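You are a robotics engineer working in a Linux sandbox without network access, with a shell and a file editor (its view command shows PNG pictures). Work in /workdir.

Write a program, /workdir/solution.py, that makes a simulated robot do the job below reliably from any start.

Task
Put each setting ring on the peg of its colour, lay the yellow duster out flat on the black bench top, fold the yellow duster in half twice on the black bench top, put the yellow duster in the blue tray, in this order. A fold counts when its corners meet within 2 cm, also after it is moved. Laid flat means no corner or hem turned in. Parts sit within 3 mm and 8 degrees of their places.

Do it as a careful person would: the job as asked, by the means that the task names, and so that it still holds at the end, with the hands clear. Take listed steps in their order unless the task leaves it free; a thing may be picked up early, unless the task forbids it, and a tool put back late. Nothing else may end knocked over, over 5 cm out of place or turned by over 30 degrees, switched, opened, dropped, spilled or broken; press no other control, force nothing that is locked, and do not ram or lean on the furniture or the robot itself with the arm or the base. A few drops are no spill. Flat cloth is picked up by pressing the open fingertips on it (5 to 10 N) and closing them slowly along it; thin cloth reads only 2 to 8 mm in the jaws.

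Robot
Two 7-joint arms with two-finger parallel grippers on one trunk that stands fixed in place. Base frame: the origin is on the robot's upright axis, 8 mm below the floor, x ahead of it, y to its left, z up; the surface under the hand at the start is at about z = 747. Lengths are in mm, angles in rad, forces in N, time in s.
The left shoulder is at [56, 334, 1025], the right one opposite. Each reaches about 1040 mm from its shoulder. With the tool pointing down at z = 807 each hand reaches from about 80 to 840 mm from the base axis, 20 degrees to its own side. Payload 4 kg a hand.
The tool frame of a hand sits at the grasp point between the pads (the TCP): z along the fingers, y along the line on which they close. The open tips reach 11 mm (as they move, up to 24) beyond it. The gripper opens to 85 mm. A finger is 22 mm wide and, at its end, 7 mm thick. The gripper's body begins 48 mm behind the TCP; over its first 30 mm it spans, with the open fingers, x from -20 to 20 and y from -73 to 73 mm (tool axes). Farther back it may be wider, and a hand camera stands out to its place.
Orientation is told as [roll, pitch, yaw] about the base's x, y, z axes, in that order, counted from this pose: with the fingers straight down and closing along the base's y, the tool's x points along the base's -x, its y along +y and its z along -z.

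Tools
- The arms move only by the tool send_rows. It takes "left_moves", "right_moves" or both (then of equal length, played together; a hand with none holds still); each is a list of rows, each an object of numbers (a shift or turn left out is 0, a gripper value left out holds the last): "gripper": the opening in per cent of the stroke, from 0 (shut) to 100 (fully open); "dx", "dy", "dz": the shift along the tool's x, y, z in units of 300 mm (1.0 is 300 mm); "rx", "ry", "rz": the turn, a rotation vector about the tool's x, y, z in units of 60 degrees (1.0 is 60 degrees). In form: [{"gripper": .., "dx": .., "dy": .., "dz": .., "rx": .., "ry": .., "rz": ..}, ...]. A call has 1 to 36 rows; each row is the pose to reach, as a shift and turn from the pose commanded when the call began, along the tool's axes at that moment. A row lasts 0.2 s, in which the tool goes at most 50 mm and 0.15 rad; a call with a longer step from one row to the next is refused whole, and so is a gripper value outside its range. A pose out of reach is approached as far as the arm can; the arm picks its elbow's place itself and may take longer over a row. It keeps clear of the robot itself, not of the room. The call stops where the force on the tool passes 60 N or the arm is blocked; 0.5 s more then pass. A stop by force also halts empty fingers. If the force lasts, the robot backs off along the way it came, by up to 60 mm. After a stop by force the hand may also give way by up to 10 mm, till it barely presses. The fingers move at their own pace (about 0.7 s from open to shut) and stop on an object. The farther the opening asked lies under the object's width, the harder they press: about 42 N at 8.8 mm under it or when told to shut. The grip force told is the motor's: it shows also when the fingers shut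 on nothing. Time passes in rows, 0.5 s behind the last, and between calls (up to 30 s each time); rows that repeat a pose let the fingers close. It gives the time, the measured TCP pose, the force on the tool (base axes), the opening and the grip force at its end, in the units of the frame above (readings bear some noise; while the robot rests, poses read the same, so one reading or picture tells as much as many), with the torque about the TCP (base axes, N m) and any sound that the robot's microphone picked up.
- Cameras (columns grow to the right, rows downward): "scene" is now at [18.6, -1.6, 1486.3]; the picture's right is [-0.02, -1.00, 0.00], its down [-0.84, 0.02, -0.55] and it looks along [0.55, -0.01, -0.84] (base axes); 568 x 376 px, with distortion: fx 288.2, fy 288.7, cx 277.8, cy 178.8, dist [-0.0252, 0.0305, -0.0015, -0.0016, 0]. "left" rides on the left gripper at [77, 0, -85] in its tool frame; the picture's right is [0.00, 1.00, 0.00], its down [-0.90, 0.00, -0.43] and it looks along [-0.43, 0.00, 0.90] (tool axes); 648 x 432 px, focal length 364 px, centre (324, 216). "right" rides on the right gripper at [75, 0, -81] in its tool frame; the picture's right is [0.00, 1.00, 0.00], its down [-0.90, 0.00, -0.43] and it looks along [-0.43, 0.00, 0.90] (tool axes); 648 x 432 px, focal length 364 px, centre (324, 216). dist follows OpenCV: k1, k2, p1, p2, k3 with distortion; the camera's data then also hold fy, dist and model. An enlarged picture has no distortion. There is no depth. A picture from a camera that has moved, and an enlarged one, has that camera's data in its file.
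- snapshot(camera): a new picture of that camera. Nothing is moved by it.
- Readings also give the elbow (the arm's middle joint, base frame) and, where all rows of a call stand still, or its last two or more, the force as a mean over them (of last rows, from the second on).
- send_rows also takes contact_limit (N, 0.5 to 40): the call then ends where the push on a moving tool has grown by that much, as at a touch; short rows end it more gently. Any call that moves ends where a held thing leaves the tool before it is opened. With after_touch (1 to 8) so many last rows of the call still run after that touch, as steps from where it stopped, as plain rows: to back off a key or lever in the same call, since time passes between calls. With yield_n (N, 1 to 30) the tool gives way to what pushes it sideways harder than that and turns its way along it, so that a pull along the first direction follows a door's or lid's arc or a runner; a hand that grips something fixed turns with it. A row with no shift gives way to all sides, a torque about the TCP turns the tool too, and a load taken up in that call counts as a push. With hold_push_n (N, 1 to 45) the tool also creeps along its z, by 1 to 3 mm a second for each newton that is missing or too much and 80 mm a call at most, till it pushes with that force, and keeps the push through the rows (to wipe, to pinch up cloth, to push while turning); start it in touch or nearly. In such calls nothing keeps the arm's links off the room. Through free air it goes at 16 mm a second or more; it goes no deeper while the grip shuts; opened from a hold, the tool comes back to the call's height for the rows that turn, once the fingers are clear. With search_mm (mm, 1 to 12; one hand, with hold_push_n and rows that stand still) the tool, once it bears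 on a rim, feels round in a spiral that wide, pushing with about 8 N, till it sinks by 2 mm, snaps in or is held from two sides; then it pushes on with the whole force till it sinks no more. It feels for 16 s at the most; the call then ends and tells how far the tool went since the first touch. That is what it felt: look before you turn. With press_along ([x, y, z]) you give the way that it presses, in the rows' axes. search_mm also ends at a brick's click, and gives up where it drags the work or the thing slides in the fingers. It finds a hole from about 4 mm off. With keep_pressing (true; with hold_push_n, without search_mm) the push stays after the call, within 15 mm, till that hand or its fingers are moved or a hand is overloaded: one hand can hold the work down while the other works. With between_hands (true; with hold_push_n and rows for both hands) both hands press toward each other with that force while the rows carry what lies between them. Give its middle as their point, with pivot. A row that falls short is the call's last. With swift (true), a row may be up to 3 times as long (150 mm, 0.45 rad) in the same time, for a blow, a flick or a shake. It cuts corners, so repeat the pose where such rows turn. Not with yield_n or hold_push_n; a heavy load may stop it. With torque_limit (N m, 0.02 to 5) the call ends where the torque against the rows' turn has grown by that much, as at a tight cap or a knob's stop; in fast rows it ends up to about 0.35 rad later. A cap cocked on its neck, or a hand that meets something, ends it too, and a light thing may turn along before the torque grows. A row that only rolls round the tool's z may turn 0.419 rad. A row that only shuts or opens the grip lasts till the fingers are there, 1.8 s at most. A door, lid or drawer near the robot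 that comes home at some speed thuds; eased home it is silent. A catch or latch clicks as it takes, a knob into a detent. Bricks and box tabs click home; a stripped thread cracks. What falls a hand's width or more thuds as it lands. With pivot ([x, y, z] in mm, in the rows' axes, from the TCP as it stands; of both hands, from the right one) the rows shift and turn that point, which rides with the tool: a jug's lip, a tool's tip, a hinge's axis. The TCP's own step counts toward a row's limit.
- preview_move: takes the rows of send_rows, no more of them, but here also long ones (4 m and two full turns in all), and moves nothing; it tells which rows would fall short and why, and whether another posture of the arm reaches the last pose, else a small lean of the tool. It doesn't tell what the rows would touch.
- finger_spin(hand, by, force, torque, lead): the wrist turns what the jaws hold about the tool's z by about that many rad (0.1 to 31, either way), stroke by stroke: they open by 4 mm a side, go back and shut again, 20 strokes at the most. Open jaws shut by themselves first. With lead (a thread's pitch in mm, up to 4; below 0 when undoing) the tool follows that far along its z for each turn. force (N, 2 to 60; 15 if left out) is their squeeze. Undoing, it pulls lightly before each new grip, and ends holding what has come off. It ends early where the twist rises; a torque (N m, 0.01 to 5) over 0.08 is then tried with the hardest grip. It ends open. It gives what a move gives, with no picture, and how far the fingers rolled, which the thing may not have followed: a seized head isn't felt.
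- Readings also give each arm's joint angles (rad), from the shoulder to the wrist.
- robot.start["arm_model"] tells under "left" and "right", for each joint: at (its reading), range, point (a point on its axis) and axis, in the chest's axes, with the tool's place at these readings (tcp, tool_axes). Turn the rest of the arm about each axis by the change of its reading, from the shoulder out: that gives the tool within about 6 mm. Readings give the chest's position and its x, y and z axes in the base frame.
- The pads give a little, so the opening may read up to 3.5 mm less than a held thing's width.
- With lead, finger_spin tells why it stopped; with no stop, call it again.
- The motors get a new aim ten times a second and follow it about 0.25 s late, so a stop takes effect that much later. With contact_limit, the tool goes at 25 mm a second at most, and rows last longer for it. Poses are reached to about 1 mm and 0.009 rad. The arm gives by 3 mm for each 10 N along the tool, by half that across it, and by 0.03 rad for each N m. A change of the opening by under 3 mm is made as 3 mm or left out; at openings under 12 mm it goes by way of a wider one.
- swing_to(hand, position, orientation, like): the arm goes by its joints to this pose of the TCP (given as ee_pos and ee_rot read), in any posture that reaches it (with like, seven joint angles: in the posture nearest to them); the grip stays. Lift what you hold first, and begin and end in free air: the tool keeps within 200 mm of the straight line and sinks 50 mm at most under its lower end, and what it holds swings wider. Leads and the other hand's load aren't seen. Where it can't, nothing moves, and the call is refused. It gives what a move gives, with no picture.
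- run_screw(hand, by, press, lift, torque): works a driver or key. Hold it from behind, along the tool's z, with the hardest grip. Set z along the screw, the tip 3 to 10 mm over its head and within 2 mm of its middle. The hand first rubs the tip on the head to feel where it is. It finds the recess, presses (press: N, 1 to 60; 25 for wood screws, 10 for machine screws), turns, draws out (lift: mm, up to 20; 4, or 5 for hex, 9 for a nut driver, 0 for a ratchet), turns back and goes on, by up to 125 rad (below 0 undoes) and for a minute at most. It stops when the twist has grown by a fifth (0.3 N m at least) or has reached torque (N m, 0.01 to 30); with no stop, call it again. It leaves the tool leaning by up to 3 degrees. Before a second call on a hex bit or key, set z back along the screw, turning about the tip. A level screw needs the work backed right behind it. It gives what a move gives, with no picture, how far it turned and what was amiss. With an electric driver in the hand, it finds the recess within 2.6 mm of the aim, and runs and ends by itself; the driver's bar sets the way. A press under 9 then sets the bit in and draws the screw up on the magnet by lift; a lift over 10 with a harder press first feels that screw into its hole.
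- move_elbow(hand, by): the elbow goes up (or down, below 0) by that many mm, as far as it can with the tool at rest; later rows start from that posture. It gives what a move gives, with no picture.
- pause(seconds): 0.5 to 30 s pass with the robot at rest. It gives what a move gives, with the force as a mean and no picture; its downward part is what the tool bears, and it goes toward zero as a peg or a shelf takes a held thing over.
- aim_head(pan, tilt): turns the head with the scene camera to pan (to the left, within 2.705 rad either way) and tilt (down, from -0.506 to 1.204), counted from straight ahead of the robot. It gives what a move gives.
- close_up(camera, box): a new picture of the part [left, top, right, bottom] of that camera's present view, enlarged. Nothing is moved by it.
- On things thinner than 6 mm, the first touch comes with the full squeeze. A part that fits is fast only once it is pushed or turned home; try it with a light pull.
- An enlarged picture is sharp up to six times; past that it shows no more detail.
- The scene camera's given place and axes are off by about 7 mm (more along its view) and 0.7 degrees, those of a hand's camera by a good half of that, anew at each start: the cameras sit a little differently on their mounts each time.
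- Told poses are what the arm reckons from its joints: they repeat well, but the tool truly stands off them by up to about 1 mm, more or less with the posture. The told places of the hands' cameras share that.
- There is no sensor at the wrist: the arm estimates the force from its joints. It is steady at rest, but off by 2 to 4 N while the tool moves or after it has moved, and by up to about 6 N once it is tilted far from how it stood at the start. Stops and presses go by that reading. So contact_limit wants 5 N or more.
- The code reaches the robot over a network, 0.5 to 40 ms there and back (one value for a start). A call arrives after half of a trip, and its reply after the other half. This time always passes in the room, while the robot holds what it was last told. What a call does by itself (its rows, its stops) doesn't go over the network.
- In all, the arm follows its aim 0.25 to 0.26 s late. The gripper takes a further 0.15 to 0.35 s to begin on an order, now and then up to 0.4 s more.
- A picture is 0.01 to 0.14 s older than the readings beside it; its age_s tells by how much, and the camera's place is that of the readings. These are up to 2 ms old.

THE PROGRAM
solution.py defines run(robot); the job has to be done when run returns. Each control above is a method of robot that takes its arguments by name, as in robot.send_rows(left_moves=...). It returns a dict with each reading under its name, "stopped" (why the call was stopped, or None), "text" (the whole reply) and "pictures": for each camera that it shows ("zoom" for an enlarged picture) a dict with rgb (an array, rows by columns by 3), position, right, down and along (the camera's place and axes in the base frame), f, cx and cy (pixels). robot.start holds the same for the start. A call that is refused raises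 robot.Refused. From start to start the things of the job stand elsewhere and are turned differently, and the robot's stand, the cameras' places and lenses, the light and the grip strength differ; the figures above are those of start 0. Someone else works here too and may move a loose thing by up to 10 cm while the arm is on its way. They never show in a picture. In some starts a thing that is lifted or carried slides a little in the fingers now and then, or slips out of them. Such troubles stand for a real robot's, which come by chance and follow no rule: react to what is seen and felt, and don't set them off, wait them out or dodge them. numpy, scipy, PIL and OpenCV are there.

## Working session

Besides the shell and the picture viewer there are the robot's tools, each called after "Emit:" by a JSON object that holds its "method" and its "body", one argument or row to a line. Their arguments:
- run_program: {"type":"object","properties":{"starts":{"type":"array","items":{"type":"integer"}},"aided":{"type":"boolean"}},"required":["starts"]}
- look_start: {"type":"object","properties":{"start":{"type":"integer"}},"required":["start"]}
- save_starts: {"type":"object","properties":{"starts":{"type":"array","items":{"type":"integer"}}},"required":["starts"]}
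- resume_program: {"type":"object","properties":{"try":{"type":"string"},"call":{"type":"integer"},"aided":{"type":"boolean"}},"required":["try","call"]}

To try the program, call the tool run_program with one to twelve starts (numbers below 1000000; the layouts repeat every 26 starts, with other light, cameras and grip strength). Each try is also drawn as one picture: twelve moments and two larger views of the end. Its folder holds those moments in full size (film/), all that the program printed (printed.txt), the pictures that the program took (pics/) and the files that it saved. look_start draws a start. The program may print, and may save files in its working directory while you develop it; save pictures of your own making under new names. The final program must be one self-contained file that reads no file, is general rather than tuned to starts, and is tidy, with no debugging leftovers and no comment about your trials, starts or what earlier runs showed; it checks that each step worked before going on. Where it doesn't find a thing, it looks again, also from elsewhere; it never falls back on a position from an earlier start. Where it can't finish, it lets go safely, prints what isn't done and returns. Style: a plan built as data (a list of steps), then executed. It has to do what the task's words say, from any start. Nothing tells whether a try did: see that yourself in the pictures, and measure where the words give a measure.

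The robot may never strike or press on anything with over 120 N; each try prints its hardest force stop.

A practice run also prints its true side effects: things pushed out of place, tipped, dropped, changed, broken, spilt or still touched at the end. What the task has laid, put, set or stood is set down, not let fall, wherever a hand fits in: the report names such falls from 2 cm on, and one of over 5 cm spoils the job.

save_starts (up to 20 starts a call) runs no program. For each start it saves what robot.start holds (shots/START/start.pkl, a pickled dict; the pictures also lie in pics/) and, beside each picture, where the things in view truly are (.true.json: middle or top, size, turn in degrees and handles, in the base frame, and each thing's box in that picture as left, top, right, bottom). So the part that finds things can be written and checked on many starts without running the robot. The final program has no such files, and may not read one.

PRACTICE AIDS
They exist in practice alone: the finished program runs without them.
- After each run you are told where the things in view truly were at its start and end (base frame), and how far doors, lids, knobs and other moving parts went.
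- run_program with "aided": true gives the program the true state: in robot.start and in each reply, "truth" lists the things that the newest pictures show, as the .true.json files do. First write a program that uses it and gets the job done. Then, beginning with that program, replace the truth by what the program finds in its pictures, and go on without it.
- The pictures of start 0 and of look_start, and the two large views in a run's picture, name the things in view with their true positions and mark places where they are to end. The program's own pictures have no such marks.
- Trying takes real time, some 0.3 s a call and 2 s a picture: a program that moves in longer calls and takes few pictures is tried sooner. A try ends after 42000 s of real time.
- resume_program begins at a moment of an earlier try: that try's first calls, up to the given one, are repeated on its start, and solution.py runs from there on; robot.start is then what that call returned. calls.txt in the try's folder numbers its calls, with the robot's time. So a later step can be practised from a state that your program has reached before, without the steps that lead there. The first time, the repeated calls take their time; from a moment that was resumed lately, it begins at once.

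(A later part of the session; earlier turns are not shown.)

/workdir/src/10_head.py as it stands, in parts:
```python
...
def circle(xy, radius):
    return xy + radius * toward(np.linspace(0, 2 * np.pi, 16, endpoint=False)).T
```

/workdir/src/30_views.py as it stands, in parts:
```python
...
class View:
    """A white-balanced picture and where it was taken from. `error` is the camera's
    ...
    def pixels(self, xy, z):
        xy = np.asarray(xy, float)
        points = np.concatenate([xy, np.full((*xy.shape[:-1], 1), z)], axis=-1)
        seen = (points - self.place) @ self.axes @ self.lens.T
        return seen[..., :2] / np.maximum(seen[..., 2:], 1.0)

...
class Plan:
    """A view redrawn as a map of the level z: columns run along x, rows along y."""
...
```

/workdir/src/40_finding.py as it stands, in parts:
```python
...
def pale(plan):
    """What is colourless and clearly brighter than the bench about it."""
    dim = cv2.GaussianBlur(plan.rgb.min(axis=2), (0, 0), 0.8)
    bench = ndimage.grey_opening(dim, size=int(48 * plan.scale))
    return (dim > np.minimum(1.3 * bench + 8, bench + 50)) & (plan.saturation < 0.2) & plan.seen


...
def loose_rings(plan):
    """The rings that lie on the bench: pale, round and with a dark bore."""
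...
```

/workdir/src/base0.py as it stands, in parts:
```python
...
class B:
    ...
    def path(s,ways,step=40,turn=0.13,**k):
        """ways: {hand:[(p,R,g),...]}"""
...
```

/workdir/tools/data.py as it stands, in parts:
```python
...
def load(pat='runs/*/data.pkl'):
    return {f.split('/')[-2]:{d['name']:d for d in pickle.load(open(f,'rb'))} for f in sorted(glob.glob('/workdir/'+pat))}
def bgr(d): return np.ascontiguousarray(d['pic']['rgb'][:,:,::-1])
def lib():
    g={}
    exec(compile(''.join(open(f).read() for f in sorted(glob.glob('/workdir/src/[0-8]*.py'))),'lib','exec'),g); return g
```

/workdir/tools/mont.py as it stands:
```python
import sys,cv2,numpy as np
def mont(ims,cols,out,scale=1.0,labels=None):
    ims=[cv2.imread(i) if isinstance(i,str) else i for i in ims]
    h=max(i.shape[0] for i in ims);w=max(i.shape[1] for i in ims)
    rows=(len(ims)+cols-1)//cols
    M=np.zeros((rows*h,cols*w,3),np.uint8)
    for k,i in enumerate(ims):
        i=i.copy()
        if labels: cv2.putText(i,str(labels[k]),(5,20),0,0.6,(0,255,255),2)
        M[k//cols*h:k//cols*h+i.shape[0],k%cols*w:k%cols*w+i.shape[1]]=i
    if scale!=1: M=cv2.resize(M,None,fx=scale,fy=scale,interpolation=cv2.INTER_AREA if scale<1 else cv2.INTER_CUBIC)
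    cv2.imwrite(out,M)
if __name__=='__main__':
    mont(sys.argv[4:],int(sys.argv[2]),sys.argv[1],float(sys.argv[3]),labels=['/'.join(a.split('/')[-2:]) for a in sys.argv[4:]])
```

```bash
cd /workdir && cat src/60_rings.py src/70_cloth.py src/dev.py tools/exp.sh tools/last.sh tmp/exp.py
```

```text
# ---------------------------------------------------------------------------------------------
# The setting rings
# ---------------------------------------------------------------------------------------------

Hold = namedtuple("Hold", "lean take_yaw put_yaw")


def rings_in(bench, view, xy, half, scale):
    rings = loose_rings(Plan(view, xy, half, bench.z + RING_HEIGHT, scale))
    return [ring for ring in rings if gap([bench.outlines["stand"]], ring.xy) > 0]


def note_ring(bench, colour, ring, view):
    bench.rings[colour] = ring, view, view.pixels(ring.xy, bench.z + RING_HEIGHT)
    bench.outlines[colour] = circle(ring.xy, ring.radius)


def find_rings(bench, *colours):
    """Looks over the bench till the loose rings of these colours are found."""
    missing = set(colours)
    for view, xy in bench.search():
        for ring in rings_in(bench, view, xy, 270, 1.6):
            if ring.colour:
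                note_ring(bench, ring.colour, ring, view)
                missing.discard(ring.colour)
        if not missing:
            return
    raise Setback(f"no loose {' or '.join(sorted(missing))} ring was found")


def ring_pose(xy, foot, yaw, lean):
    """The pose in which the pads are round a ring that stands at xy on the level `foot`."""
    p = pose(xy, foot + 1.5 + 11 * np.sin(lean), yaw, lean * toward(yaw))
    p[:3] -= TIP * axes_of(p)[:, 2]
    return shifted(p, -5 * np.sin(lean) * toward(yaw))


def choose_hold(bench, colour, ring):
    """How to hold a ring so that the fingers have room and the arm reaches ring and peg."""
    hand, peg = bench.ring_hand, bench.pegs[colour]
    neighbours = [circle(p.xy, p.radius - 4) for c, p in bench.pegs.items() if c != colour]

    def best_yaw(xy, foot, lean, obstacles):
        def merit(yaw):
            fingers = [xy + side * (ring.radius + out) * left_of(toward(yaw))
                       for side in (-1, 1) for out in (12, 32)]
            p = ring_pose(xy, foot, yaw, lean)
            reach = min(ease(hand, p), ease(hand, shifted(p, dz=CLEAR_HEIGHT)))
            return (min(reach, 45) + 5 * min(reach, 10) + 3 * min(gap(obstacles, fingers), 25)
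                    - 2 * abs(yaw - easy_yaw(hand, xy)))

        return max((merit(yaw), yaw) for yaw in easy_yaw(hand, xy) + np.linspace(-2.7, 2.7, 55))

    holds = []
    for lean in np.arange(0, 0.8, 0.1):
        take, take_yaw = best_yaw(ring.xy, bench.z, lean, bench.others(colour))
        put, put_yaw = best_yaw(peg.xy, bench.z + BLOCK_HEIGHT, lean, neighbours)
        holds.append((take + put - 25 * lean, Hold(lean, take_yaw, put_yaw)))
    return max(holds)[1]


def hover_over_ring(bench, colour):
    """Brings the open fingers over the ring, following it if it has been moved."""
    hand = bench.ring_hand
    ring, first_view, pixel = bench.rings[colour]
    hold, heights = choose_hold(bench, colour, ring), [95, 30]
    for _ in range(8):
        over = ring_pose(ring.xy, bench.z + heights[0], hold.take_yaw, hold.lean)
        direct = dist(bench.arms.position(hand)[:2], over[:2]) < 20
        bench.go({hand: over}, 0 if direct else CLEAR_HEIGHT, opening=2 * ring.radius + 16)
        view = bench.eyes.whole(hand)
        near = rings_in(bench, view, ring.xy, 150, 2.5)
        same = [r for r in near if r.colour == colour
                or (r.colour is None and abs(r.radius - ring.radius) < 0.7)]
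        for other in near:
            if other.colour not in (None, colour):
                bench.outlines[other.colour] = circle(other.xy, other.radius)
        if not same:
            raise Setback(f"the {colour} ring is no longer where it was seen")
        moved, ring = dist(same[0].xy, ring.xy), same[0]
        if moved > (15 if len(heights) == 2 else 5):
            hold, heights = choose_hold(bench, colour, ring), [95, 30]
        elif len(heights) == 2:
            heights.pop(0)
        else:
            top = bench.z + RING_HEIGHT
            if dist(first_view.ground(pixel, top), ring.xy) < 12:
                bench.landmarks.append((first_view, pixel, ring.xy, top))
            return ring, hold
    raise Setback(f"the {colour} ring does not stay in one place")


def line_up(bench, colour, ring, hold, offset):
    """Sees the held ring and its peg in one picture, and returns the pose that seats the ring.
    `offset` is where the ring's top is expected, in the tool's axes."""
    arms, hand, foot = bench.arms, bench.ring_hand, bench.z + BLOCK_HEIGHT
    peg = bench.pegs[colour]
    seated = ring_pose(peg.xy, foot, hold.put_yaw, hold.lean)
    beside = shifted(seated, 22 * toward(hold.put_yaw), STAND_HEIGHT - BLOCK_HEIGHT + 8)
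    way = np.linspace(arms.position(hand)[:2], beside[:2], 20)
    low = gap([bench.outlines["duster"]], way) > 70
    bench.go({hand: beside}, STAND_HEIGHT + 10 if low else CLEAR_HEIGHT, step=30)
    view = bench.eyes.whole(hand)
    top = arms.position(hand) + arms.axes(hand) @ offset
    held = rim_near(Plan(view, top, 40, top[2], 5), top[:2], ring.radius, 4.0)
    disc = peg_discs(Plan(view, peg.xy, 45, foot, 4)).get(colour)
    disc = disc or rim_near(Plan(view, peg.xy, 45, foot, 4), peg.xy, peg.radius, 3.0)
    DBG('held', held.xy - top[:2], held.radius - ring.radius, held.support, 'disc', disc.xy - peg.xy, disc.radius - peg.radius, disc.support)
    if held.support < 0.5 or abs(held.radius - ring.radius) > 1.0:
        raise Setback(f"the {colour} ring has shifted in the fingers")
    if disc.support < 0.5 or dist(disc.xy, peg.xy) > 4:
        bench.pegs = {}
        raise Setback("the peg stand is no longer where it was seen")
    seated = arms.pose(hand)
    return shifted(seated, disc.xy - held.xy, foot + RING_HEIGHT - top[2])


def slide_on(bench, seated):
    """Lowers the held ring over the peg till it stands on the block."""
    arms, hand = bench.arms, bench.ring_hand
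    above = shifted(seated, dz=STAND_HEIGHT - BLOCK_HEIGHT + 3)
    arms.move(hand, shifted(above, dz=5), above)
    arms.settle({hand: above})
    arms.move(hand, shifted(seated, dz=0.5), step=2.5, contact_limit=7)
    DBG('slide', arms.position(hand) - seated[:3], arms.force(hand))
    if arms.position(hand)[2] > seated[2] + 3:
        arms.call("send_rows", **{hand + "_moves": [{}] * 3}, hold_push_n=8, search_mm=4)
        DBG('search', arms.position(hand) - seated[:3], arms.force(hand))
    if arms.position(hand)[2] > seated[2] + 6:
        arms.move(hand, shifted(above, dz=8))
        raise Setback("the ring did not go down the peg")


def sits_on_peg(bench, view, colour, radius):
    peg = bench.pegs[colour]
    rim = rim_near(Plan(view, peg.xy, 40, bench.z + BLOCK_HEIGHT + RING_HEIGHT, 4), peg.xy, radius, 2.5)
    DBG('sits', colour, rim.xy - peg.xy, rim.radius - radius, rim.support)
    return rim.support > 0.5 and dist(rim.xy, peg.xy) < 3 and abs(rim.radius - radius) < 1.2


def put_ring(bench, colour):
    if not bench.pegs:
        find_stand(bench)
    if colour not in bench.rings:
        find_rings(bench, colour)
    arms, hand = bench.arms, bench.ring_hand
    try:
        ring, hold = hover_over_ring(bench, colour)
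    finally:
        del bench.rings[colour], bench.outlines[colour]
    DBG(colour, ring, hold)
    round_it = ring_pose(ring.xy, bench.z, hold.take_yaw, hold.lean)
    if arms.move(hand, shifted(round_it, dz=20), round_it, step=5, contact_limit=8):
        if arms.position(hand)[2] > round_it[2] + 3:
            raise Setback(f"the fingers met something beside the {colour} ring")
    arms.grip([hand], 2 * ring.radius + 3, 2 * ring.radius - 10, 2 * ring.radius - 10)
    DBG('width', arms.width(hand))
    if abs(arms.width(hand) + 1.5 - 2 * ring.radius) > 4:
        raise Setback(f"the {colour} ring is not in the fingers")
    offset = arms.axes(hand).T @ ([*ring.xy, bench.z + RING_HEIGHT] - arms.position(hand)) * [1, 0, 1]
    slide_on(bench, line_up(bench, colour, ring, hold, offset))
    arms.grip([hand], 2 * ring.radius + 10)
    arms.rise([hand], 45, step=20)
    if not sits_on_peg(bench, bench.eyes.whole(hand), colour, ring.radius):
        raise Setback(f"the {colour} ring is not seen on its peg")


def find_duster(bench):
    for view, xy in bench.search(near=(740, 0)):
        plan = Plan(view, xy, 400, bench.z + 10, 0.6)
        for patch in plan.patches(plan.shaped(plan.coloured("yellow"), cv2.MORPH_CLOSE, 15), 6000)[:1]:
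            bench.outlines["duster"] = hull_of(plan.grid[patch])
            return
    raise Setback("the yellow duster was not found")



# ---- development harness (not part of the final program) ----
import time, pickle
A=np.array; rad=np.radians
np.set_printoptions(precision=1,suppress=True,linewidth=200)
class Dev:
    def __init__(s,robot,verbose=True):
        s._r=robot; s.Refused=robot.Refused; s.n=0; s.start=robot.start; s.T={}; s.v=verbose; s.log=open('log.txt','w'); s.cam=None; s.t0=time.time()
        if 'left_ee_pos' not in s.start: s.start=s.pause(seconds=0.5)
        s.note(s.start)
    def note(s,o):
        for x in o.get('truth',[]): s.T[x['name']]=x
    def say(s,*a):
        print(*a,file=s.log,flush=True)
        if s.v: print(*a)
    def __getattr__(s,name):
        def f(**k):
            t=time.time()
            try: o=getattr(s._r,name)(**k)
            except s._r.Refused as e:
                s.say('>> REFUSED',name,e); raise
            s.n+=1; s.note(o)
            if 'left_ee_pos' in o:
                ex=[l for l in o['text'].split('\n') if not l.startswith(('t:','left_','right_','chest','head pan','left joints','right joints'))]
                nr=len(k.get('left_moves',k.get('right_moves',[])))
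                s.say('>>',s.n,name[:5],nr,f"{time.time()-t:.0f}s t{o['t']}",*[f"| {h[0]} {o[h+'_ee_pos']} y{np.degrees(o[h+'_ee_rot'][2]):.0f} F{o.get(h+'_mean force',o[h+'_contact_force'])} w{o[h+'_width']} e{o[h+'_elbow'][1]:.0f} j{o[h+'_joint angles'][6]:.1f}" for h in HANDS if h+'_moves' in k or k.get('hand')==h or name=='pause'],*[e[:160] for e in ex])
            else: print('>>',s.n,name,k if name!='preview_move' else '',file=s.log,flush=True)
            return o
        return f
    def see(s,P=None,r=220,name='',cam='scene'):
        if P is None or s.cam is None or cam!='scene':
            o=s.snapshot(camera=cam); c=o['pictures'][cam]
            if cam=='scene': s.cam=c
        else: c=s.cam
        if P is not None:
            d=A(P,float)-c['position']; z=d@c['along']; u=c['cx']+c['f']*(d@c['right'])/z; v=c['cy']+c['f']*(d@c['down'])/z
            H,W=c['rgb'].shape[:2]; h=min(r*c['f']/z,H/2); w=min(h*1.5,W/2); u=np.clip(u,w,W-w); v=np.clip(v,h,H-h)
            o=s.close_up(camera=cam,box=[int(u-w),int(v-h),int(u+w),int(v+h)]); c=o['pictures']['zoom']
        cv2.imwrite(f'v{s.n:03d}_{name}.png',c['rgb'][:,:,::-1]); s.tell(name); return c
    def tell(s,name=''):
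        d=s.T.get('yellow duster')
        if d: s.say('   duster',name,A(d['own_corners']).astype(int).tolist(),'open',d['lies_open'],'top',d['top_z'],{k:v for k,v in d.items() if k not in('name','centre','corners','own_corners','lies_open','top_z')} or '')
    @property
    def C(s): return A(s.T['yellow duster']['own_corners'])[:,:2]
    @property
    def z(s): return s.T['black bench top']['top'][2]
PARK={'left':pose((330,400),1030,np.pi),'right':pose((330,-400),1030,np.pi)}
def home(a):
    for h in HANDS:
        a.call('swing_to',hand=h,position=list(PARK[h][:3]),orientation=[0,0,float(np.pi)],like=[-0.25,0.15,0,1.9,0,1.1,0])
def park(a): a.follow({h:[PARK[h]] for h in HANDS})
def xpinch(r,a,grips,z,w=40,force=7,n=5,hover=110):
    """grips {hand:(xy,yaw)}"""
    a.follow({h:[pose(xy,z+hover,yaw),pose(xy,z+40,yaw)] for h,(xy,yaw) in grips.items()},opening=w)
    a.follow({h:[pose(xy,z+27,yaw)] for h,(xy,yaw) in grips.items()},step=7)
    a.grip(list(grips),w,*np.linspace(w,0,n),0,hold_push_n=force)
def ypinch(r,a,G,z,reach,w,force=6,n=6,hover=110,shut=0):
    """G {hand:(tip xy, outward heading, yaw)}; inner pad stays `reach` from the tip"""
    mid={h:c-toward(o)*(reach-w/2) for h,(c,o,y) in G.items()}
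    a.follow({h:[pose(mid[h],z+hover,G[h][2]),pose(mid[h],z+45,G[h][2]),pose(mid[h],z+33,G[h][2]),pose(mid[h],z+28,G[h][2])] for h in G},opening=w)
    a.grip(list(G),w,w,w,hold_push_n=force)
    mv={}
    for h,(c,o,y) in G.items():
        d=a.axes(h).T@np.r_[-toward(o),0]; s=np.sign(d[1])
        ws=list(np.linspace(w,shut,n+1)[1:])+[shut]*3
        sh=[0,0]+[(w-max(x,2))/2 for x in ws[:-2]]
        mv[h+'_moves']=[{'gripper':float(x/.85),'dy':float(s*y/300)} for x,y in zip(ws,sh)]
    a.call('send_rows',**mv)
def zpinch(r,a,grips,z,w=50,force=8,n=5,hover=110):
    a.follow({h:[pose(xy,z+hover,yaw),pose(xy,z+40,yaw)] for h,(xy,yaw) in grips.items()},opening=w)
    a.follow({h:[pose(xy,z+26,yaw)] for h,(xy,yaw) in grips.items()},step=7)
    a.grip(list(grips),w,w,w,hold_push_n=force)
    a.grip(list(grips),*np.linspace(w,16,n),0,0,0,hold_push_n=force)
def DBG(*a):
    np.set_printoptions(precision=1,suppress=True,linewidth=200,legacy='1.25')
    f=lambda x: round(float(x),2) if isinstance(x,(float,np.floating)) else tuple(map(f,x)) if isinstance(x,tuple) else x
    print(*map(f,a))
#!/bin/bash
# solution.py = library + harness + experiment (stdin, or the last one with "again")
cd /workdir; [ "$1" = again ] || cat > tmp/exp.py
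cat src/[0-8]*.py src/dev.py tmp/exp.py > solution.py; python3 tools/lint.py
#!/bin/bash
# montage of the v*.png of the newest (or given) run
cd /workdir; D=${3:-$(ls -d runs/* | sort -V | tail -1)}; echo $D
python3 tools/mont.py tmp/a.png ${1:-3} ${2:-0.8} $D/v*.png
def run(robot):
    r=Dev(robot,False); b=Bench(r)
    get_ready(b); feel_bench(b); DBG('z',b.z); find_duster(b); find_stand(b); DBG(b.eyes.errors['left']*[1,1,1,57,57,57],np.linalg.norm(np.diff([p.xy for p in b.pegs.values()],axis=0),axis=1))
    find_tray(b); DBG('tray',b.outlines['tray'].mean(0)); find_rings(b,*COLOURS)
    for c in COLOURS:
        for k in range(2):
            try: put_ring(b,c); break
            except Setback as e: print('SETBACK',e)
    b.rest()
```

View /workdir/start0/pics/000_scene.png

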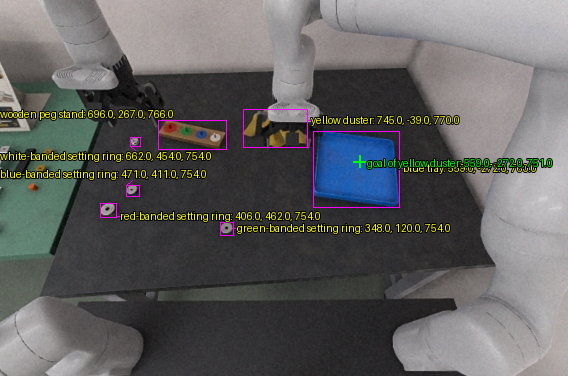

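```bash
cd /workdir && ls shots shots/0 shots/0/pics; python3 - <<'E'
import json,glob,numpy as np
np.set_printoptions(precision=0,suppress=True,linewidth=200)
for s in sorted(glob.glob('shots/*'),key=lambda x:int(x.split('/')[1])):
    T={}
    for f in glob.glob(s+'/pics/*.true.json')+glob.glob(s+'/*.true.json'):
        j=json.load(open(f))
        for x in (j if isinstance(j,list) else j.get('things',[])): T[x['name']]=x
    d=T.get('yellow duster')
    if s.endswith('/0'): print(d); print(T.get('blue tray'))
    if d: print(s, np.array(d['own_corners']).astype(int).tolist(), d.get('lies_open'), 'tray',T.get('blue tray',{}).get('centre'), T.get('blue tray',{}).get('turn'))
E
```

```text
shots:
0
1
10
11
12
13
14
15
2
3
4
5
6
7
8
9

shots/0:
pics
start.pkl

shots/0/pics:
000_left.json
000_left.png
000_left.true.json
000_right.json
000_right.png
000_right.true.json
000_scene.json
000_scene.png
000_scene.true.json
{'name': 'yellow duster', 'centre': [745.0, -39.0, 770.0], 'corners': [[795.0, 55.0, 758.0], [707.0, 97.0, 748.0], [665.0, -128.0, 748.0], [781.0, -142.0, 754.0]], 'top_z': 831.0, 'own_corners': [[665.0, 9.0, 748.0], [665.0, -128.0, 748.0], [812.0, -10.0, 774.0], [707.0, 97.0, 748.0]], 'lies_open': 0.23, 'box': [6, 267, 126, 382]}
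{'name': 'blue tray', 'centre': [559.0, -272.0, 760.0], 'size': [250.0, 250.0, 25.0], 'yaw': -99.0, 'tilt': 0, 'foot_top_z': [747.0, 772.0]}
shots/0 [[665, 9, 748], [665, -128, 748], [812, -10, 774], [707, 97, 748]] 0.23 tray [559.0, -272.0, 760.0] None
shots/1 [[619, -131, 734], [582, -246, 734], [770, -194, 736], [721, -86, 734]] 0.23 tray None None
shots/2 [[683, 96, 747], [650, -27, 744], [785, 75, 816], [795, 161, 744]] 0.22 tray [607.0, -284.0, 756.0] None
shots/3 [[682, 19, 733], [662, -119, 733], [776, 4, 793], [758, 110, 733]] 0.2 tray [576.0, -284.0, 745.0] None
shots/4 [[618, 13, 740], [682, -128, 740], [766, 18, 796], [691, 137, 761]] 0.22 tray [611.0, -299.0, 751.0] None
shots/5 [[628, -46, 750], [660, -179, 749], [759, -29, 749], [649, 37, 749]] 0.25 tray [694.0, -447.0, 761.0] None
shots/6 [[585, 2, 731], [597, -118, 731], [722, -19, 731], [618, 112, 734]] 0.19 tray None None
shots/7 [[706, -46, 746], [678, -180, 746], [849, -76, 746], [750, 38, 746]] 0.26 tray None None
shots/8 [[715, -105, 735], [644, -203, 734], [850, -207, 734], [871, -85, 734]] 0.28 tray [638.0, -469.0, 745.0] None
shots/9 [[628, 49, 740], [592, -69, 739], [768, -21, 740], [783, 56, 743]] 0.25 tray [509.0, -389.0, 751.0] None
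shots/10 [[692, -46, 734], [706, -173, 734], [837, -49, 780], [783, 42, 740]] 0.23 tray [637.0, -435.0, 746.0] None
shots/11 [[716, -72, 734], [719, -225, 734], [886, -114, 734], [744, -24, 734]] 0.27 tray [555.0, -392.0, 746.0] None
shots/12 [[616, 30, 757], [589, -94, 751], [783, -16, 751], [684, 111, 760]] 0.31 tray None None
shots/13 [[639, -11, 731], [596, -147, 731], [782, -119, 732], [683, 5, 731]] 0.24 tray [621.0, -309.0, 743.0] None
shots/14 [[630, -11, 744], [610, -136, 744], [755, -22, 744], [707, 117, 749]] 0.27 tray [741.0, -383.0, 756.0] None
shots/15 [[685, -15, 745], [666, -175, 745], [821, -80, 776], [776, 17, 745]] 0.2 tray None None
```

```bash
cd /workdir && cat tools/data.py; ls runs/027_start1; python3 - <<'E'
import pickle
d=pickle.load(open('runs/027_start1/data.pkl','rb'))
print(type(d))
if isinstance(d,dict):
    for k,v in d.items(): print(k,type(v), list(v.keys()) if isinstance(v,dict) else '')
else:
    for x in d: print({k:(v if isinstance(v,(str,int,float)) else type(v)) for k,v in x.items()})
E
```

```text
import pickle,glob,sys,numpy as np,cv2
sys.path.insert(0,'/workdir/tools')
from mont import mont
def load(pat='runs/*/data.pkl'):
    return {f.split('/')[-2]:{d['name']:d for d in pickle.load(open(f,'rb'))} for f in sorted(glob.glob('/workdir/'+pat))}
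def bgr(d): return np.ascontiguousarray(d['pic']['rgb'][:,:,::-1])
def lib():
    g={}
    exec(compile(''.join(open(f).read() for f in sorted(glob.glob('/workdir/src/[0-8]*.py'))),'lib','exec'),g); return g
calls.txt
data.pkl
film
film.png
log.txt
pics
printed.txt
solution.py
<class 'list'>
{'name': 'scene', 'pic': <class 'dict'>, 'truth': <class 'dict'>, 'pos': <class 'dict'>, 'axes': <class 'dict'>}
{'name': 'zleft', 'pic': <class 'dict'>, 'truth': <class 'dict'>, 'pos': <class 'dict'>, 'axes': <class 'dict'>}
{'name': 'zright', 'pic': <class 'dict'>, 'truth': <class 'dict'>, 'pos': <class 'dict'>, 'axes': <class 'dict'>}
{'name': 'z_white-banded setting ring', 'pic': <class 'dict'>, 'truth': <class 'dict'>, 'pos': <class 'dict'>, 'axes': <class 'dict'>}
{'name': 'z_blue-banded setting ring', 'pic': <class 'dict'>, 'truth': <class 'dict'>, 'pos': <class 'dict'>, 'axes': <class 'dict'>}
{'name': 'z_green-banded setting ring', 'pic': <class 'dict'>, 'truth': <class 'dict'>, 'pos': <class 'dict'>, 'axes': <class 'dict'>}
{'name': 'z_red-banded setting ring', 'pic': <class 'dict'>, 'truth': <class 'dict'>, 'pos': <class 'dict'>, 'axes': <class 'dict'>}
{'name': 'z_wooden peg stand', 'pic': <class 'dict'>, 'truth': <class 'dict'>, 'pos': <class 'dict'>, 'axes': <class 'dict'>}
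{'name': 'z_yellow duster', 'pic': <class 'dict'>, 'truth': <class 'dict'>, 'pos': <class 'dict'>, 'axes': <class 'dict'>}
{'name': 'stand0', 'pic': <class 'dict'>, 'truth': <class 'dict'>, 'pos': <class 'dict'>, 'axes': <class 'dict'>}
{'name': 'stand1', 'pic': <class 'dict'>, 'truth': <class 'dict'>, 'pos': <class 'dict'>, 'axes': <class 'dict'>}
{'name': 'stand2', 'pic': <class 'dict'>, 'truth': <class 'dict'>, 'pos': <class 'dict'>, 'axes': <class 'dict'>}
{'name': 'stand3', 'pic': <class 'dict'>, 'truth': <class 'dict'>, 'pos': <class 'dict'>, 'axes': <class 'dict'>}
{'name': 'h_white-banded setting ring', 'pic': <class 'dict'>, 'truth': <class 'dict'>, 'pos': <class 'dict'>, 'axes': <class 'dict'>}
{'name': 'h_blue-banded setting ring', 'pic': <class 'dict'>, 'truth': <class 'dict'>, 'pos': <class 'dict'>, 'axes': <class 'dict'>}
{'name': 'h_green-banded setting ring', 'pic': <class 'dict'>, 'truth': <class 'dict'>, 'pos': <class 'dict'>, 'axes': <class 'dict'>}
{'name': 'h_red-banded setting ring', 'pic': <class 'dict'>, 'truth': <class 'dict'>, 'pos': <class 'dict'>, 'axes': <class 'dict'>}
{'name': 'heap', 'pic': <class 'dict'>, 'truth': <class 'dict'>, 'pos': <class 'dict'>, 'axes': <class 'dict'>}
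```

View /workdir/runs/029_start0/pics/083_left.png

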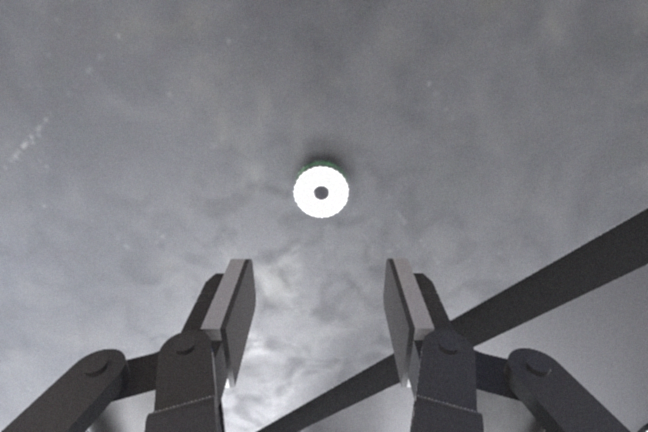

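```bash
cd /workdir && python3 - <<'E'
import sys; sys.path.insert(0,'tools')
from data import *
import json
g=lib(); globals().update({k:v for k,v in g.items() if not k.startswith('__')})
for n in ('081','083'):
    import os
    f=f'runs/029_start0/pics/{n}_left'
    if not os.path.exists(f+'.png'): print('no',n); continue
    j=json.load(open(f+'.json')); print(j.keys())
    pic=dict(j); pic['rgb']=cv2.imread(f+'.png')[:,:,::-1]
    v=View(pic,np.eye(3),np.zeros(6))
    p=Plan(v,(348,120),150,747+14,2.5)
    print(loose_rings(p))
    b=pale(p)
    cv2.imwrite(f'tmp/b{n}.png',np.hstack([p.rgb[:,:,::-1],np.dstack([b*255]*3)]))
D=load()
ims=[]
for k,d in D.items():
    h=d['heap']; im=bgr(h).copy()
    v=View(h['pic'],np.eye(3),np.zeros(6))
    for i,c in enumerate(h['truth']['yellow duster']['own_corners']):
        u=v.pixels(c[:2],c[2]); cv2.circle(im,tuple(u.astype(int)),5,(0,0,255),1); cv2.putText(im,str(i),tuple(u.astype(int)+6),0,0.6,(255,255,255),1)
    cv2.imwrite(f'tmp/h_{k}.png',im)
E
ls runs/029_start0/pics | tr '\n' ' '; python3 tools/mont.py tmp/a.png 3 0.9 tmp/h_027*.png
```

```text
no 081
dict_keys(['position', 'right', 'down', 'along', 'f', 'cx', 'cy', 'age_s'])
[Ring(xy=array([349.8598833 , 119.91220997]), radius=np.float64(15.812701692019852), bore=np.float64(3.9989859566987285), colour='white')]
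000_left.json 000_left.png 000_right.json 000_right.png 000_scene.json 000_scene.png 006_scene.json 006_scene.png 007_scene.json 007_scene.png 019_zoom.json 019_zoom.png 020_zoom.json 020_zoom.png 021_zoom.json 021_zoom.png 023_left.json 023_left.png 026_left.json 026_left.png 028_left.json 028_left.png 031_left.json 031_left.png 033_left.json 033_left.png 036_zoom.json 036_zoom.png 039_right.json 039_right.png 042_zoom.json 042_zoom.png 043_zoom.json 043_zoom.png 045_left.json 045_left.png 048_left.json 048_left.png 053_left.json 053_left.png 062_left.json 062_left.png 065_left.json 065_left.png 067_left.json 067_left.png 072_left.json 072_left.png 080_left.json 080_left.png 083_left.json 083_left.png 085_zoom.json 085_zoom.png 086_zoom.json 086_zoom.png 089_left.json 089_left.png 091_left.json 091_left.png 096_left.json 096_left.png 101_left.json 101_left.png 104_left.json 104_left.png 106_left.json 106_left.png 111_left.json 111_left.png 120_left.json 120_left.png [ WARN:0@0.541] global loadsave.cpp:1063 imwrite_ Unsupported depth image for selected encoder is fallbacked to CV_8U.
```

View /workdir/tmp/a.png

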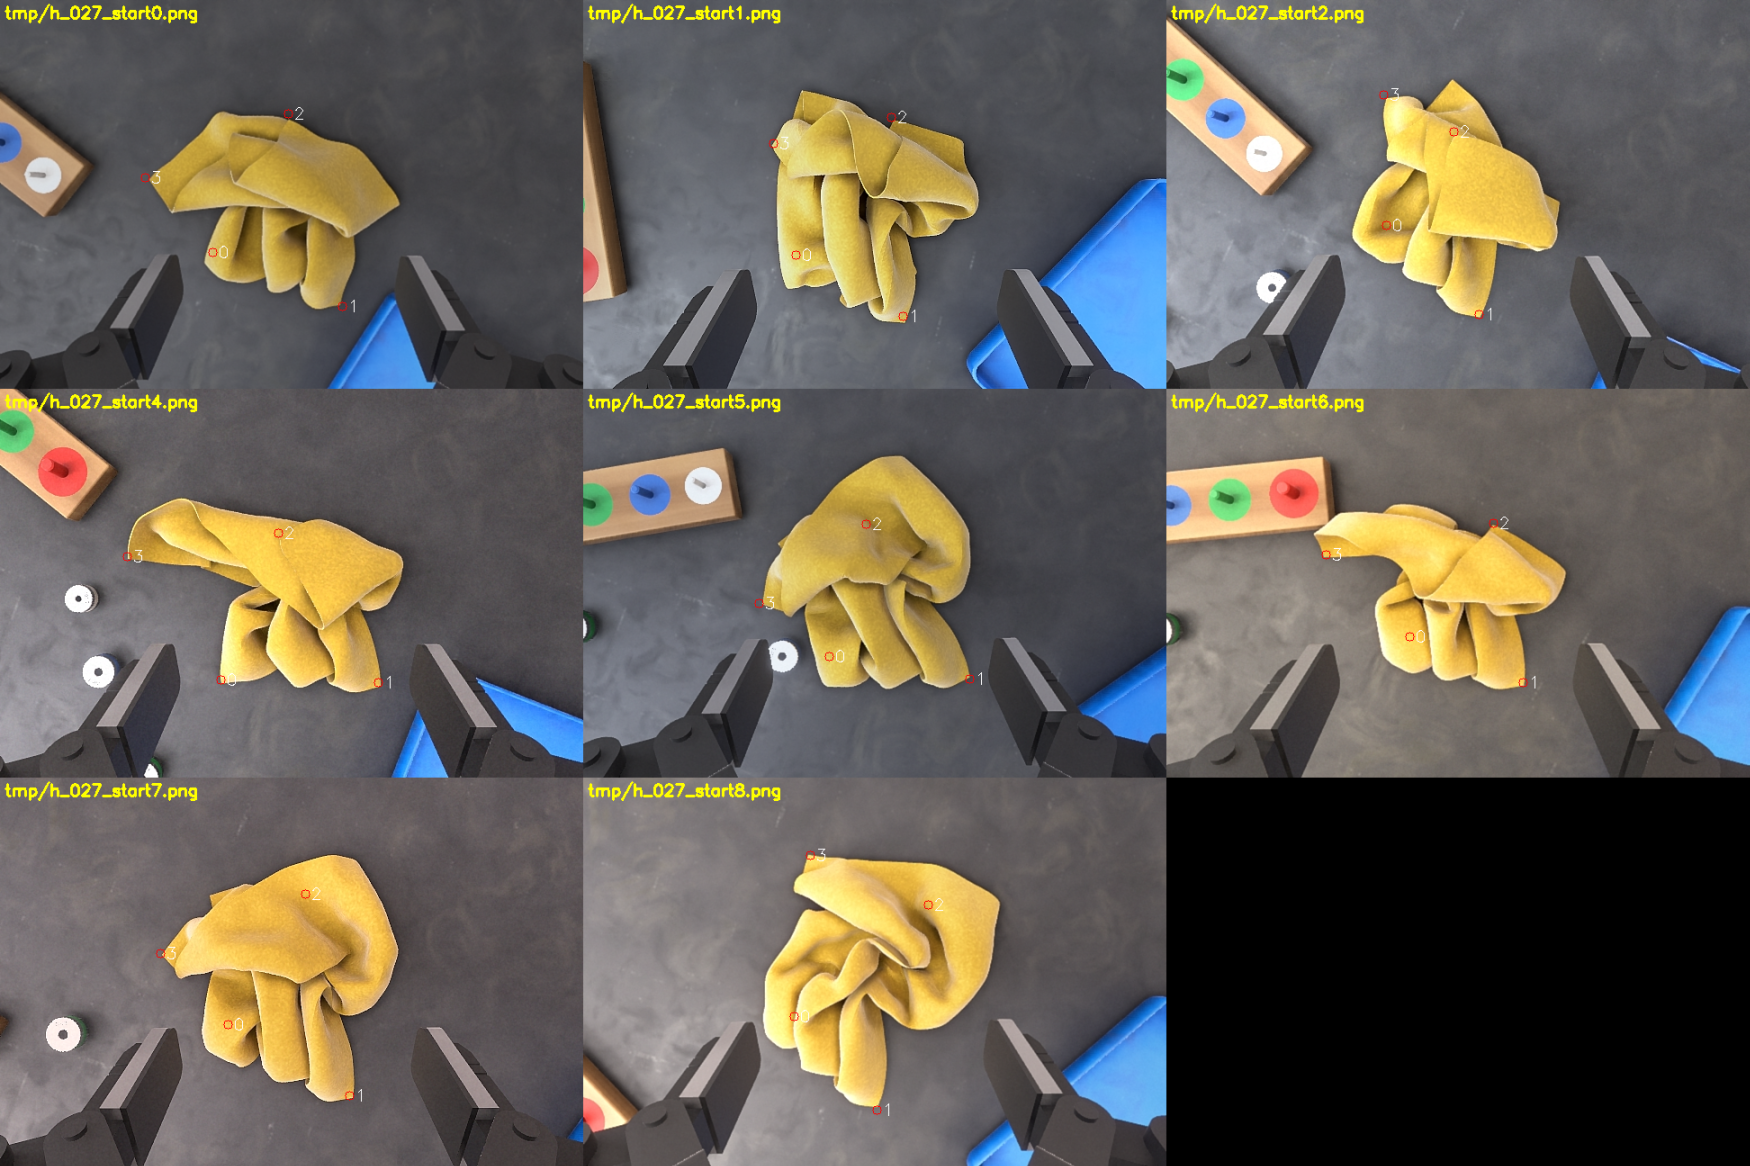

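```bash
cd /workdir && stat -c '%y %n' runs/026_start3/printed.txt runs/027_*/printed.txt runs/028_*/printed.txt runs/029_*/printed.txt | cut -c12-19,36-; nproc; for r in 007_start3 011_start3 018_start3 024_start3; do echo "--- $r"; sed -n '/^def run/,$p' runs/$r/solution.py; done
```

```text
23:47:24 runs/026_start3/printed.txt
23:49:17 runs/027_start0/printed.txt
23:49:12 runs/027_start1/printed.txt
23:49:12 runs/027_start2/printed.txt
23:48:43 runs/027_start4/printed.txt
23:49:02 runs/027_start5/printed.txt
23:48:43 runs/027_start6/printed.txt
23:49:02 runs/027_start7/printed.txt
23:48:43 runs/027_start8/printed.txt
23:53:43 runs/028_start0/printed.txt
23:53:43 runs/028_start1/printed.txt
23:56:38 runs/029_start0/printed.txt
23:56:40 runs/029_start1/printed.txt
2
--- 007_start3
def run(robot):
    r=Dev(robot); a=Arms(r); z=r.z
    home(a); a.call('aim_head',pan=0.0,tilt=0.95)
    r.see((740,-20,z),150)
    C=r.C
    xpinch(r,a,{'right':(C[1]-16*toward(rad(215)),rad(125))},z)
    a.rise(['right'],30); r.see(cam='right')
    a.move('right',pose(C[1]+[-50,-60],z+90,rad(110)))
    r.see(); C=r.C
    xpinch(r,a,{'left':(C[0]-16*toward(rad(140)),rad(230))},z)
    a.rise(['left'],60); r.see(cam='left')
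    def pair(pts,d=135,dy=0,**k):
        return a.follow({h:[pose((x,20+s*d),z+hh,rad(180+s*(90-dy))) for x,hh in pts] for h,s in (('left',1),('right',-1))},**k)
    pair([(620,250)],d=115)
    pair([(590,370)],d=135)
    r.see((590,20,z+200),250,'hang')
    pair([(570,325),(310,70),(275,40)],step=28,dy=30)
    r.see((430,20,z),250,'laid'); r.see(cam='left'); r.see(cam='right')
    a.grip(HANDS,30)
    pair([(260,100)],d=145,dy=30)
    park(a)
    r.see((430,20,z),220,'laid')
--- 011_start3
def run(robot):
    r=Dev(robot); a=Arms(r); z=r.z
    C=r.C
    v=unit(C[3]-C[2]); u=-left_of(v); th=heading(u)
    S={'left':1,'right':-1}
    if MODE=='side':
        g={h:(c-s*12*v-8*u,th+rad(180)) for h,c,s in (('left',C[3],1),('right',C[2],-1))}
    else:
        g={h:(c-s*11*v-11*u,th+rad(180-s*45)) for h,c,s in (('left',C[3],1),('right',C[2],-1))}
    xpinch(r,a,g,z,w=34,n=3,force=6)
    a.rise(HANDS,50,step=17); r.see(cam='left')
    d0=dist(g['left'][0],g['right'][0])/2-(14 if MODE=='side' else 8)
    def pair(pts,d=d0,**k):
        return a.follow({h:[pose((x,40+s*d),z+hh,g[h][1]-th) for x,hh in pts] for h,s in S.items()},**k)
    pair([(450,280),(330,400),(250,410)],step=35)
    r.see((250,40,z+200),250,'hang')
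    pair([(250,370),(540,75),(580,55),(580,40)],step=28)
    r.see((430,40,z),250,'laid'); r.see(cam='left')
    a.grip(HANDS,40)
    pair([(585,100)],d=d0+5)
    park(a)
    r.see((430,40,z),220,'laid')
    C=r.C
    v=unit(C[0]-C[1]); u=-left_of(v); th=heading(u)
    if MODE=='side':
        g={h:(c-s*12*v+8*u,th+rad(180)) for h,c,s in (('left',C[0],1),('right',C[1],-1))}
    else:
        g={h:(c-s*11*v+11*u,th+rad(180+s*45)) for h,c,s in (('left',C[0],1),('right',C[1],-1))}
    xpinch(r,a,g,z,w=34,n=3,force=6)
    r.see(cam='left')
    L=350; D=L-10-24; k=14 if MODE=='side' else 8
    def pair(pts,**kw):
        return a.follow({h:[pose(g[h][0]+u*x-v*S[h]*k,z+24+hh,g[h][1],u*rad(l)) for x,hh,l in pts] for h in HANDS},**kw)
    pair([(10,30,0),(70,115,10),(D/2,160,20),(D-70,105,30),(D-15,45,35),(D+14,16,35)],step=28)
    r.see((480,40,z),220,'fold'); r.see(cam='left'); r.see(cam='right')
    a.grip(HANDS,40)
    r.see(cam='left'); r.see(cam='right')
    pair([(D+40,80,35)])
    park(a)
    r.see((520,40,z),150,'fold')
--- 018_start3
def run(robot):
    r=Dev(robot); a=Arms(r); z=732; r.see(); C=r.C
    L,R=(C[0]+C[3])/2,(C[1]+C[2])/2; u=unit(L-R); n=-left_of(u)
    G={'left':(L-u*50,heading(u)+np.pi),'right':(R+u*50,heading(u))}
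    xpinch(r,a,G,z,w=40)
    r.see(cam='left'); r.see((450,40,z),220,'pinch')
    def pair(pts,**kw): return a.follow({h:[pose(G[h][0]+n*d,z+24+hh,G[h][1]) for d,hh in pts] for h in HANDS},**kw)
    pair([(0,60),(40,190),(160,190)],step=30)
    r.see((520,40,z+80),220,'hang')
    pair([(140,165),(0,25),(-15,15)],step=28)
    r.see((480,40,z),220,'laid'); r.see(cam='left')
    a.grip(HANDS,40); pair([(-15,70)])
    park(a); r.see((500,40,z),150,'fold')
--- 024_start3
def run(robot):
    r=Dev(robot,False); a=Arms(r); z=732; r.see(); C=r.C
    M=A([482,43.+OFF]); n=A([0,-1.]); H=HANDS
    G={'left':(M+[58,0],np.pi),'right':(M-[58,0],2*np.pi)}
    a.follow({'left':[pose((540,200),z+130,np.pi)],'right':[pose((424,-100),z+130,2*np.pi)]})
    zpinch(r,a,G,z,w=W,force=8)
    for k in range(3):
        print('widths',[a.width(h) for h in H])
        J=[h for h in H if a.width(h)>5]
        if not J: break
        a.follow({h:[pose(G[h][0],z+31,G[h][1])] for h in J},step=4)
        a.grip(J,32)
        for h in J: G[h]=(G[h][0]+[0,SH],G[h][1])
        zpinch(r,a,{h:G[h] for h in J},z,w=32,hover=40,n=3)
    r.see(cam='left'); r.see(cam='right')
    def pair(pts,**kw): return a.follow({h:[pose(G[h][0]+n*d,z+24+hh,G[h][1]) for d,hh in pts] for h in H},**kw)
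    pair([(0,60),(-30,175),(-110,175)],step=30)
    r.see((480,140,z+80),180,'hang')
    pair([(-90,155),(40,25),(55,15)],step=28)
    r.see(cam='left'); r.see(cam='right')
    a.grip(H,50); pair([(55,70)])
    a.follow({'left':[pose((540,200),z+130,np.pi)],'right':[pose((424,-100),z+130,2*np.pi)]})
    park(a); r.v=True; r.see((480,40,z),120,'fold')
```

```bash
cd /workdir && ls runs/007_start3/v*.png runs/011_start3/v*.png runs/018_start3/v*.png runs/024_start3/v*.png; python3 tools/mont.py tmp/a.png 4 0.7 runs/007_start3/v*.png runs/011_start3/v*.png runs/024_start3/v*.png
```

```text
runs/007_start3/v005_.png
runs/007_start3/v010_.png
runs/007_start3/v012_.png
runs/007_start3/v017_.png
runs/007_start3/v020_hang.png
runs/007_start3/v022_laid.png
runs/007_start3/v023_.png
runs/007_start3/v024_.png
runs/007_start3/v028_laid.png
runs/011_start3/v005_.png
runs/011_start3/v008_hang.png
runs/011_start3/v010_laid.png
runs/011_start3/v011_.png
runs/011_start3/v015_laid.png
runs/011_start3/v019_.png
runs/018_start3/v001_.png
runs/018_start3/v005_.png
runs/018_start3/v006_pinch.png
runs/018_start3/v008_hang.png
runs/018_start3/v010_laid.png
runs/018_start3/v011_.png
runs/018_start3/v015_fold.png
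runs/024_start3/v001_.png
runs/024_start3/v013_.png
runs/024_start3/v014_.png
runs/024_start3/v016_hang.png
runs/024_start3/v018_.png
runs/024_start3/v019_.png
runs/024_start3/v024_fold.png
```

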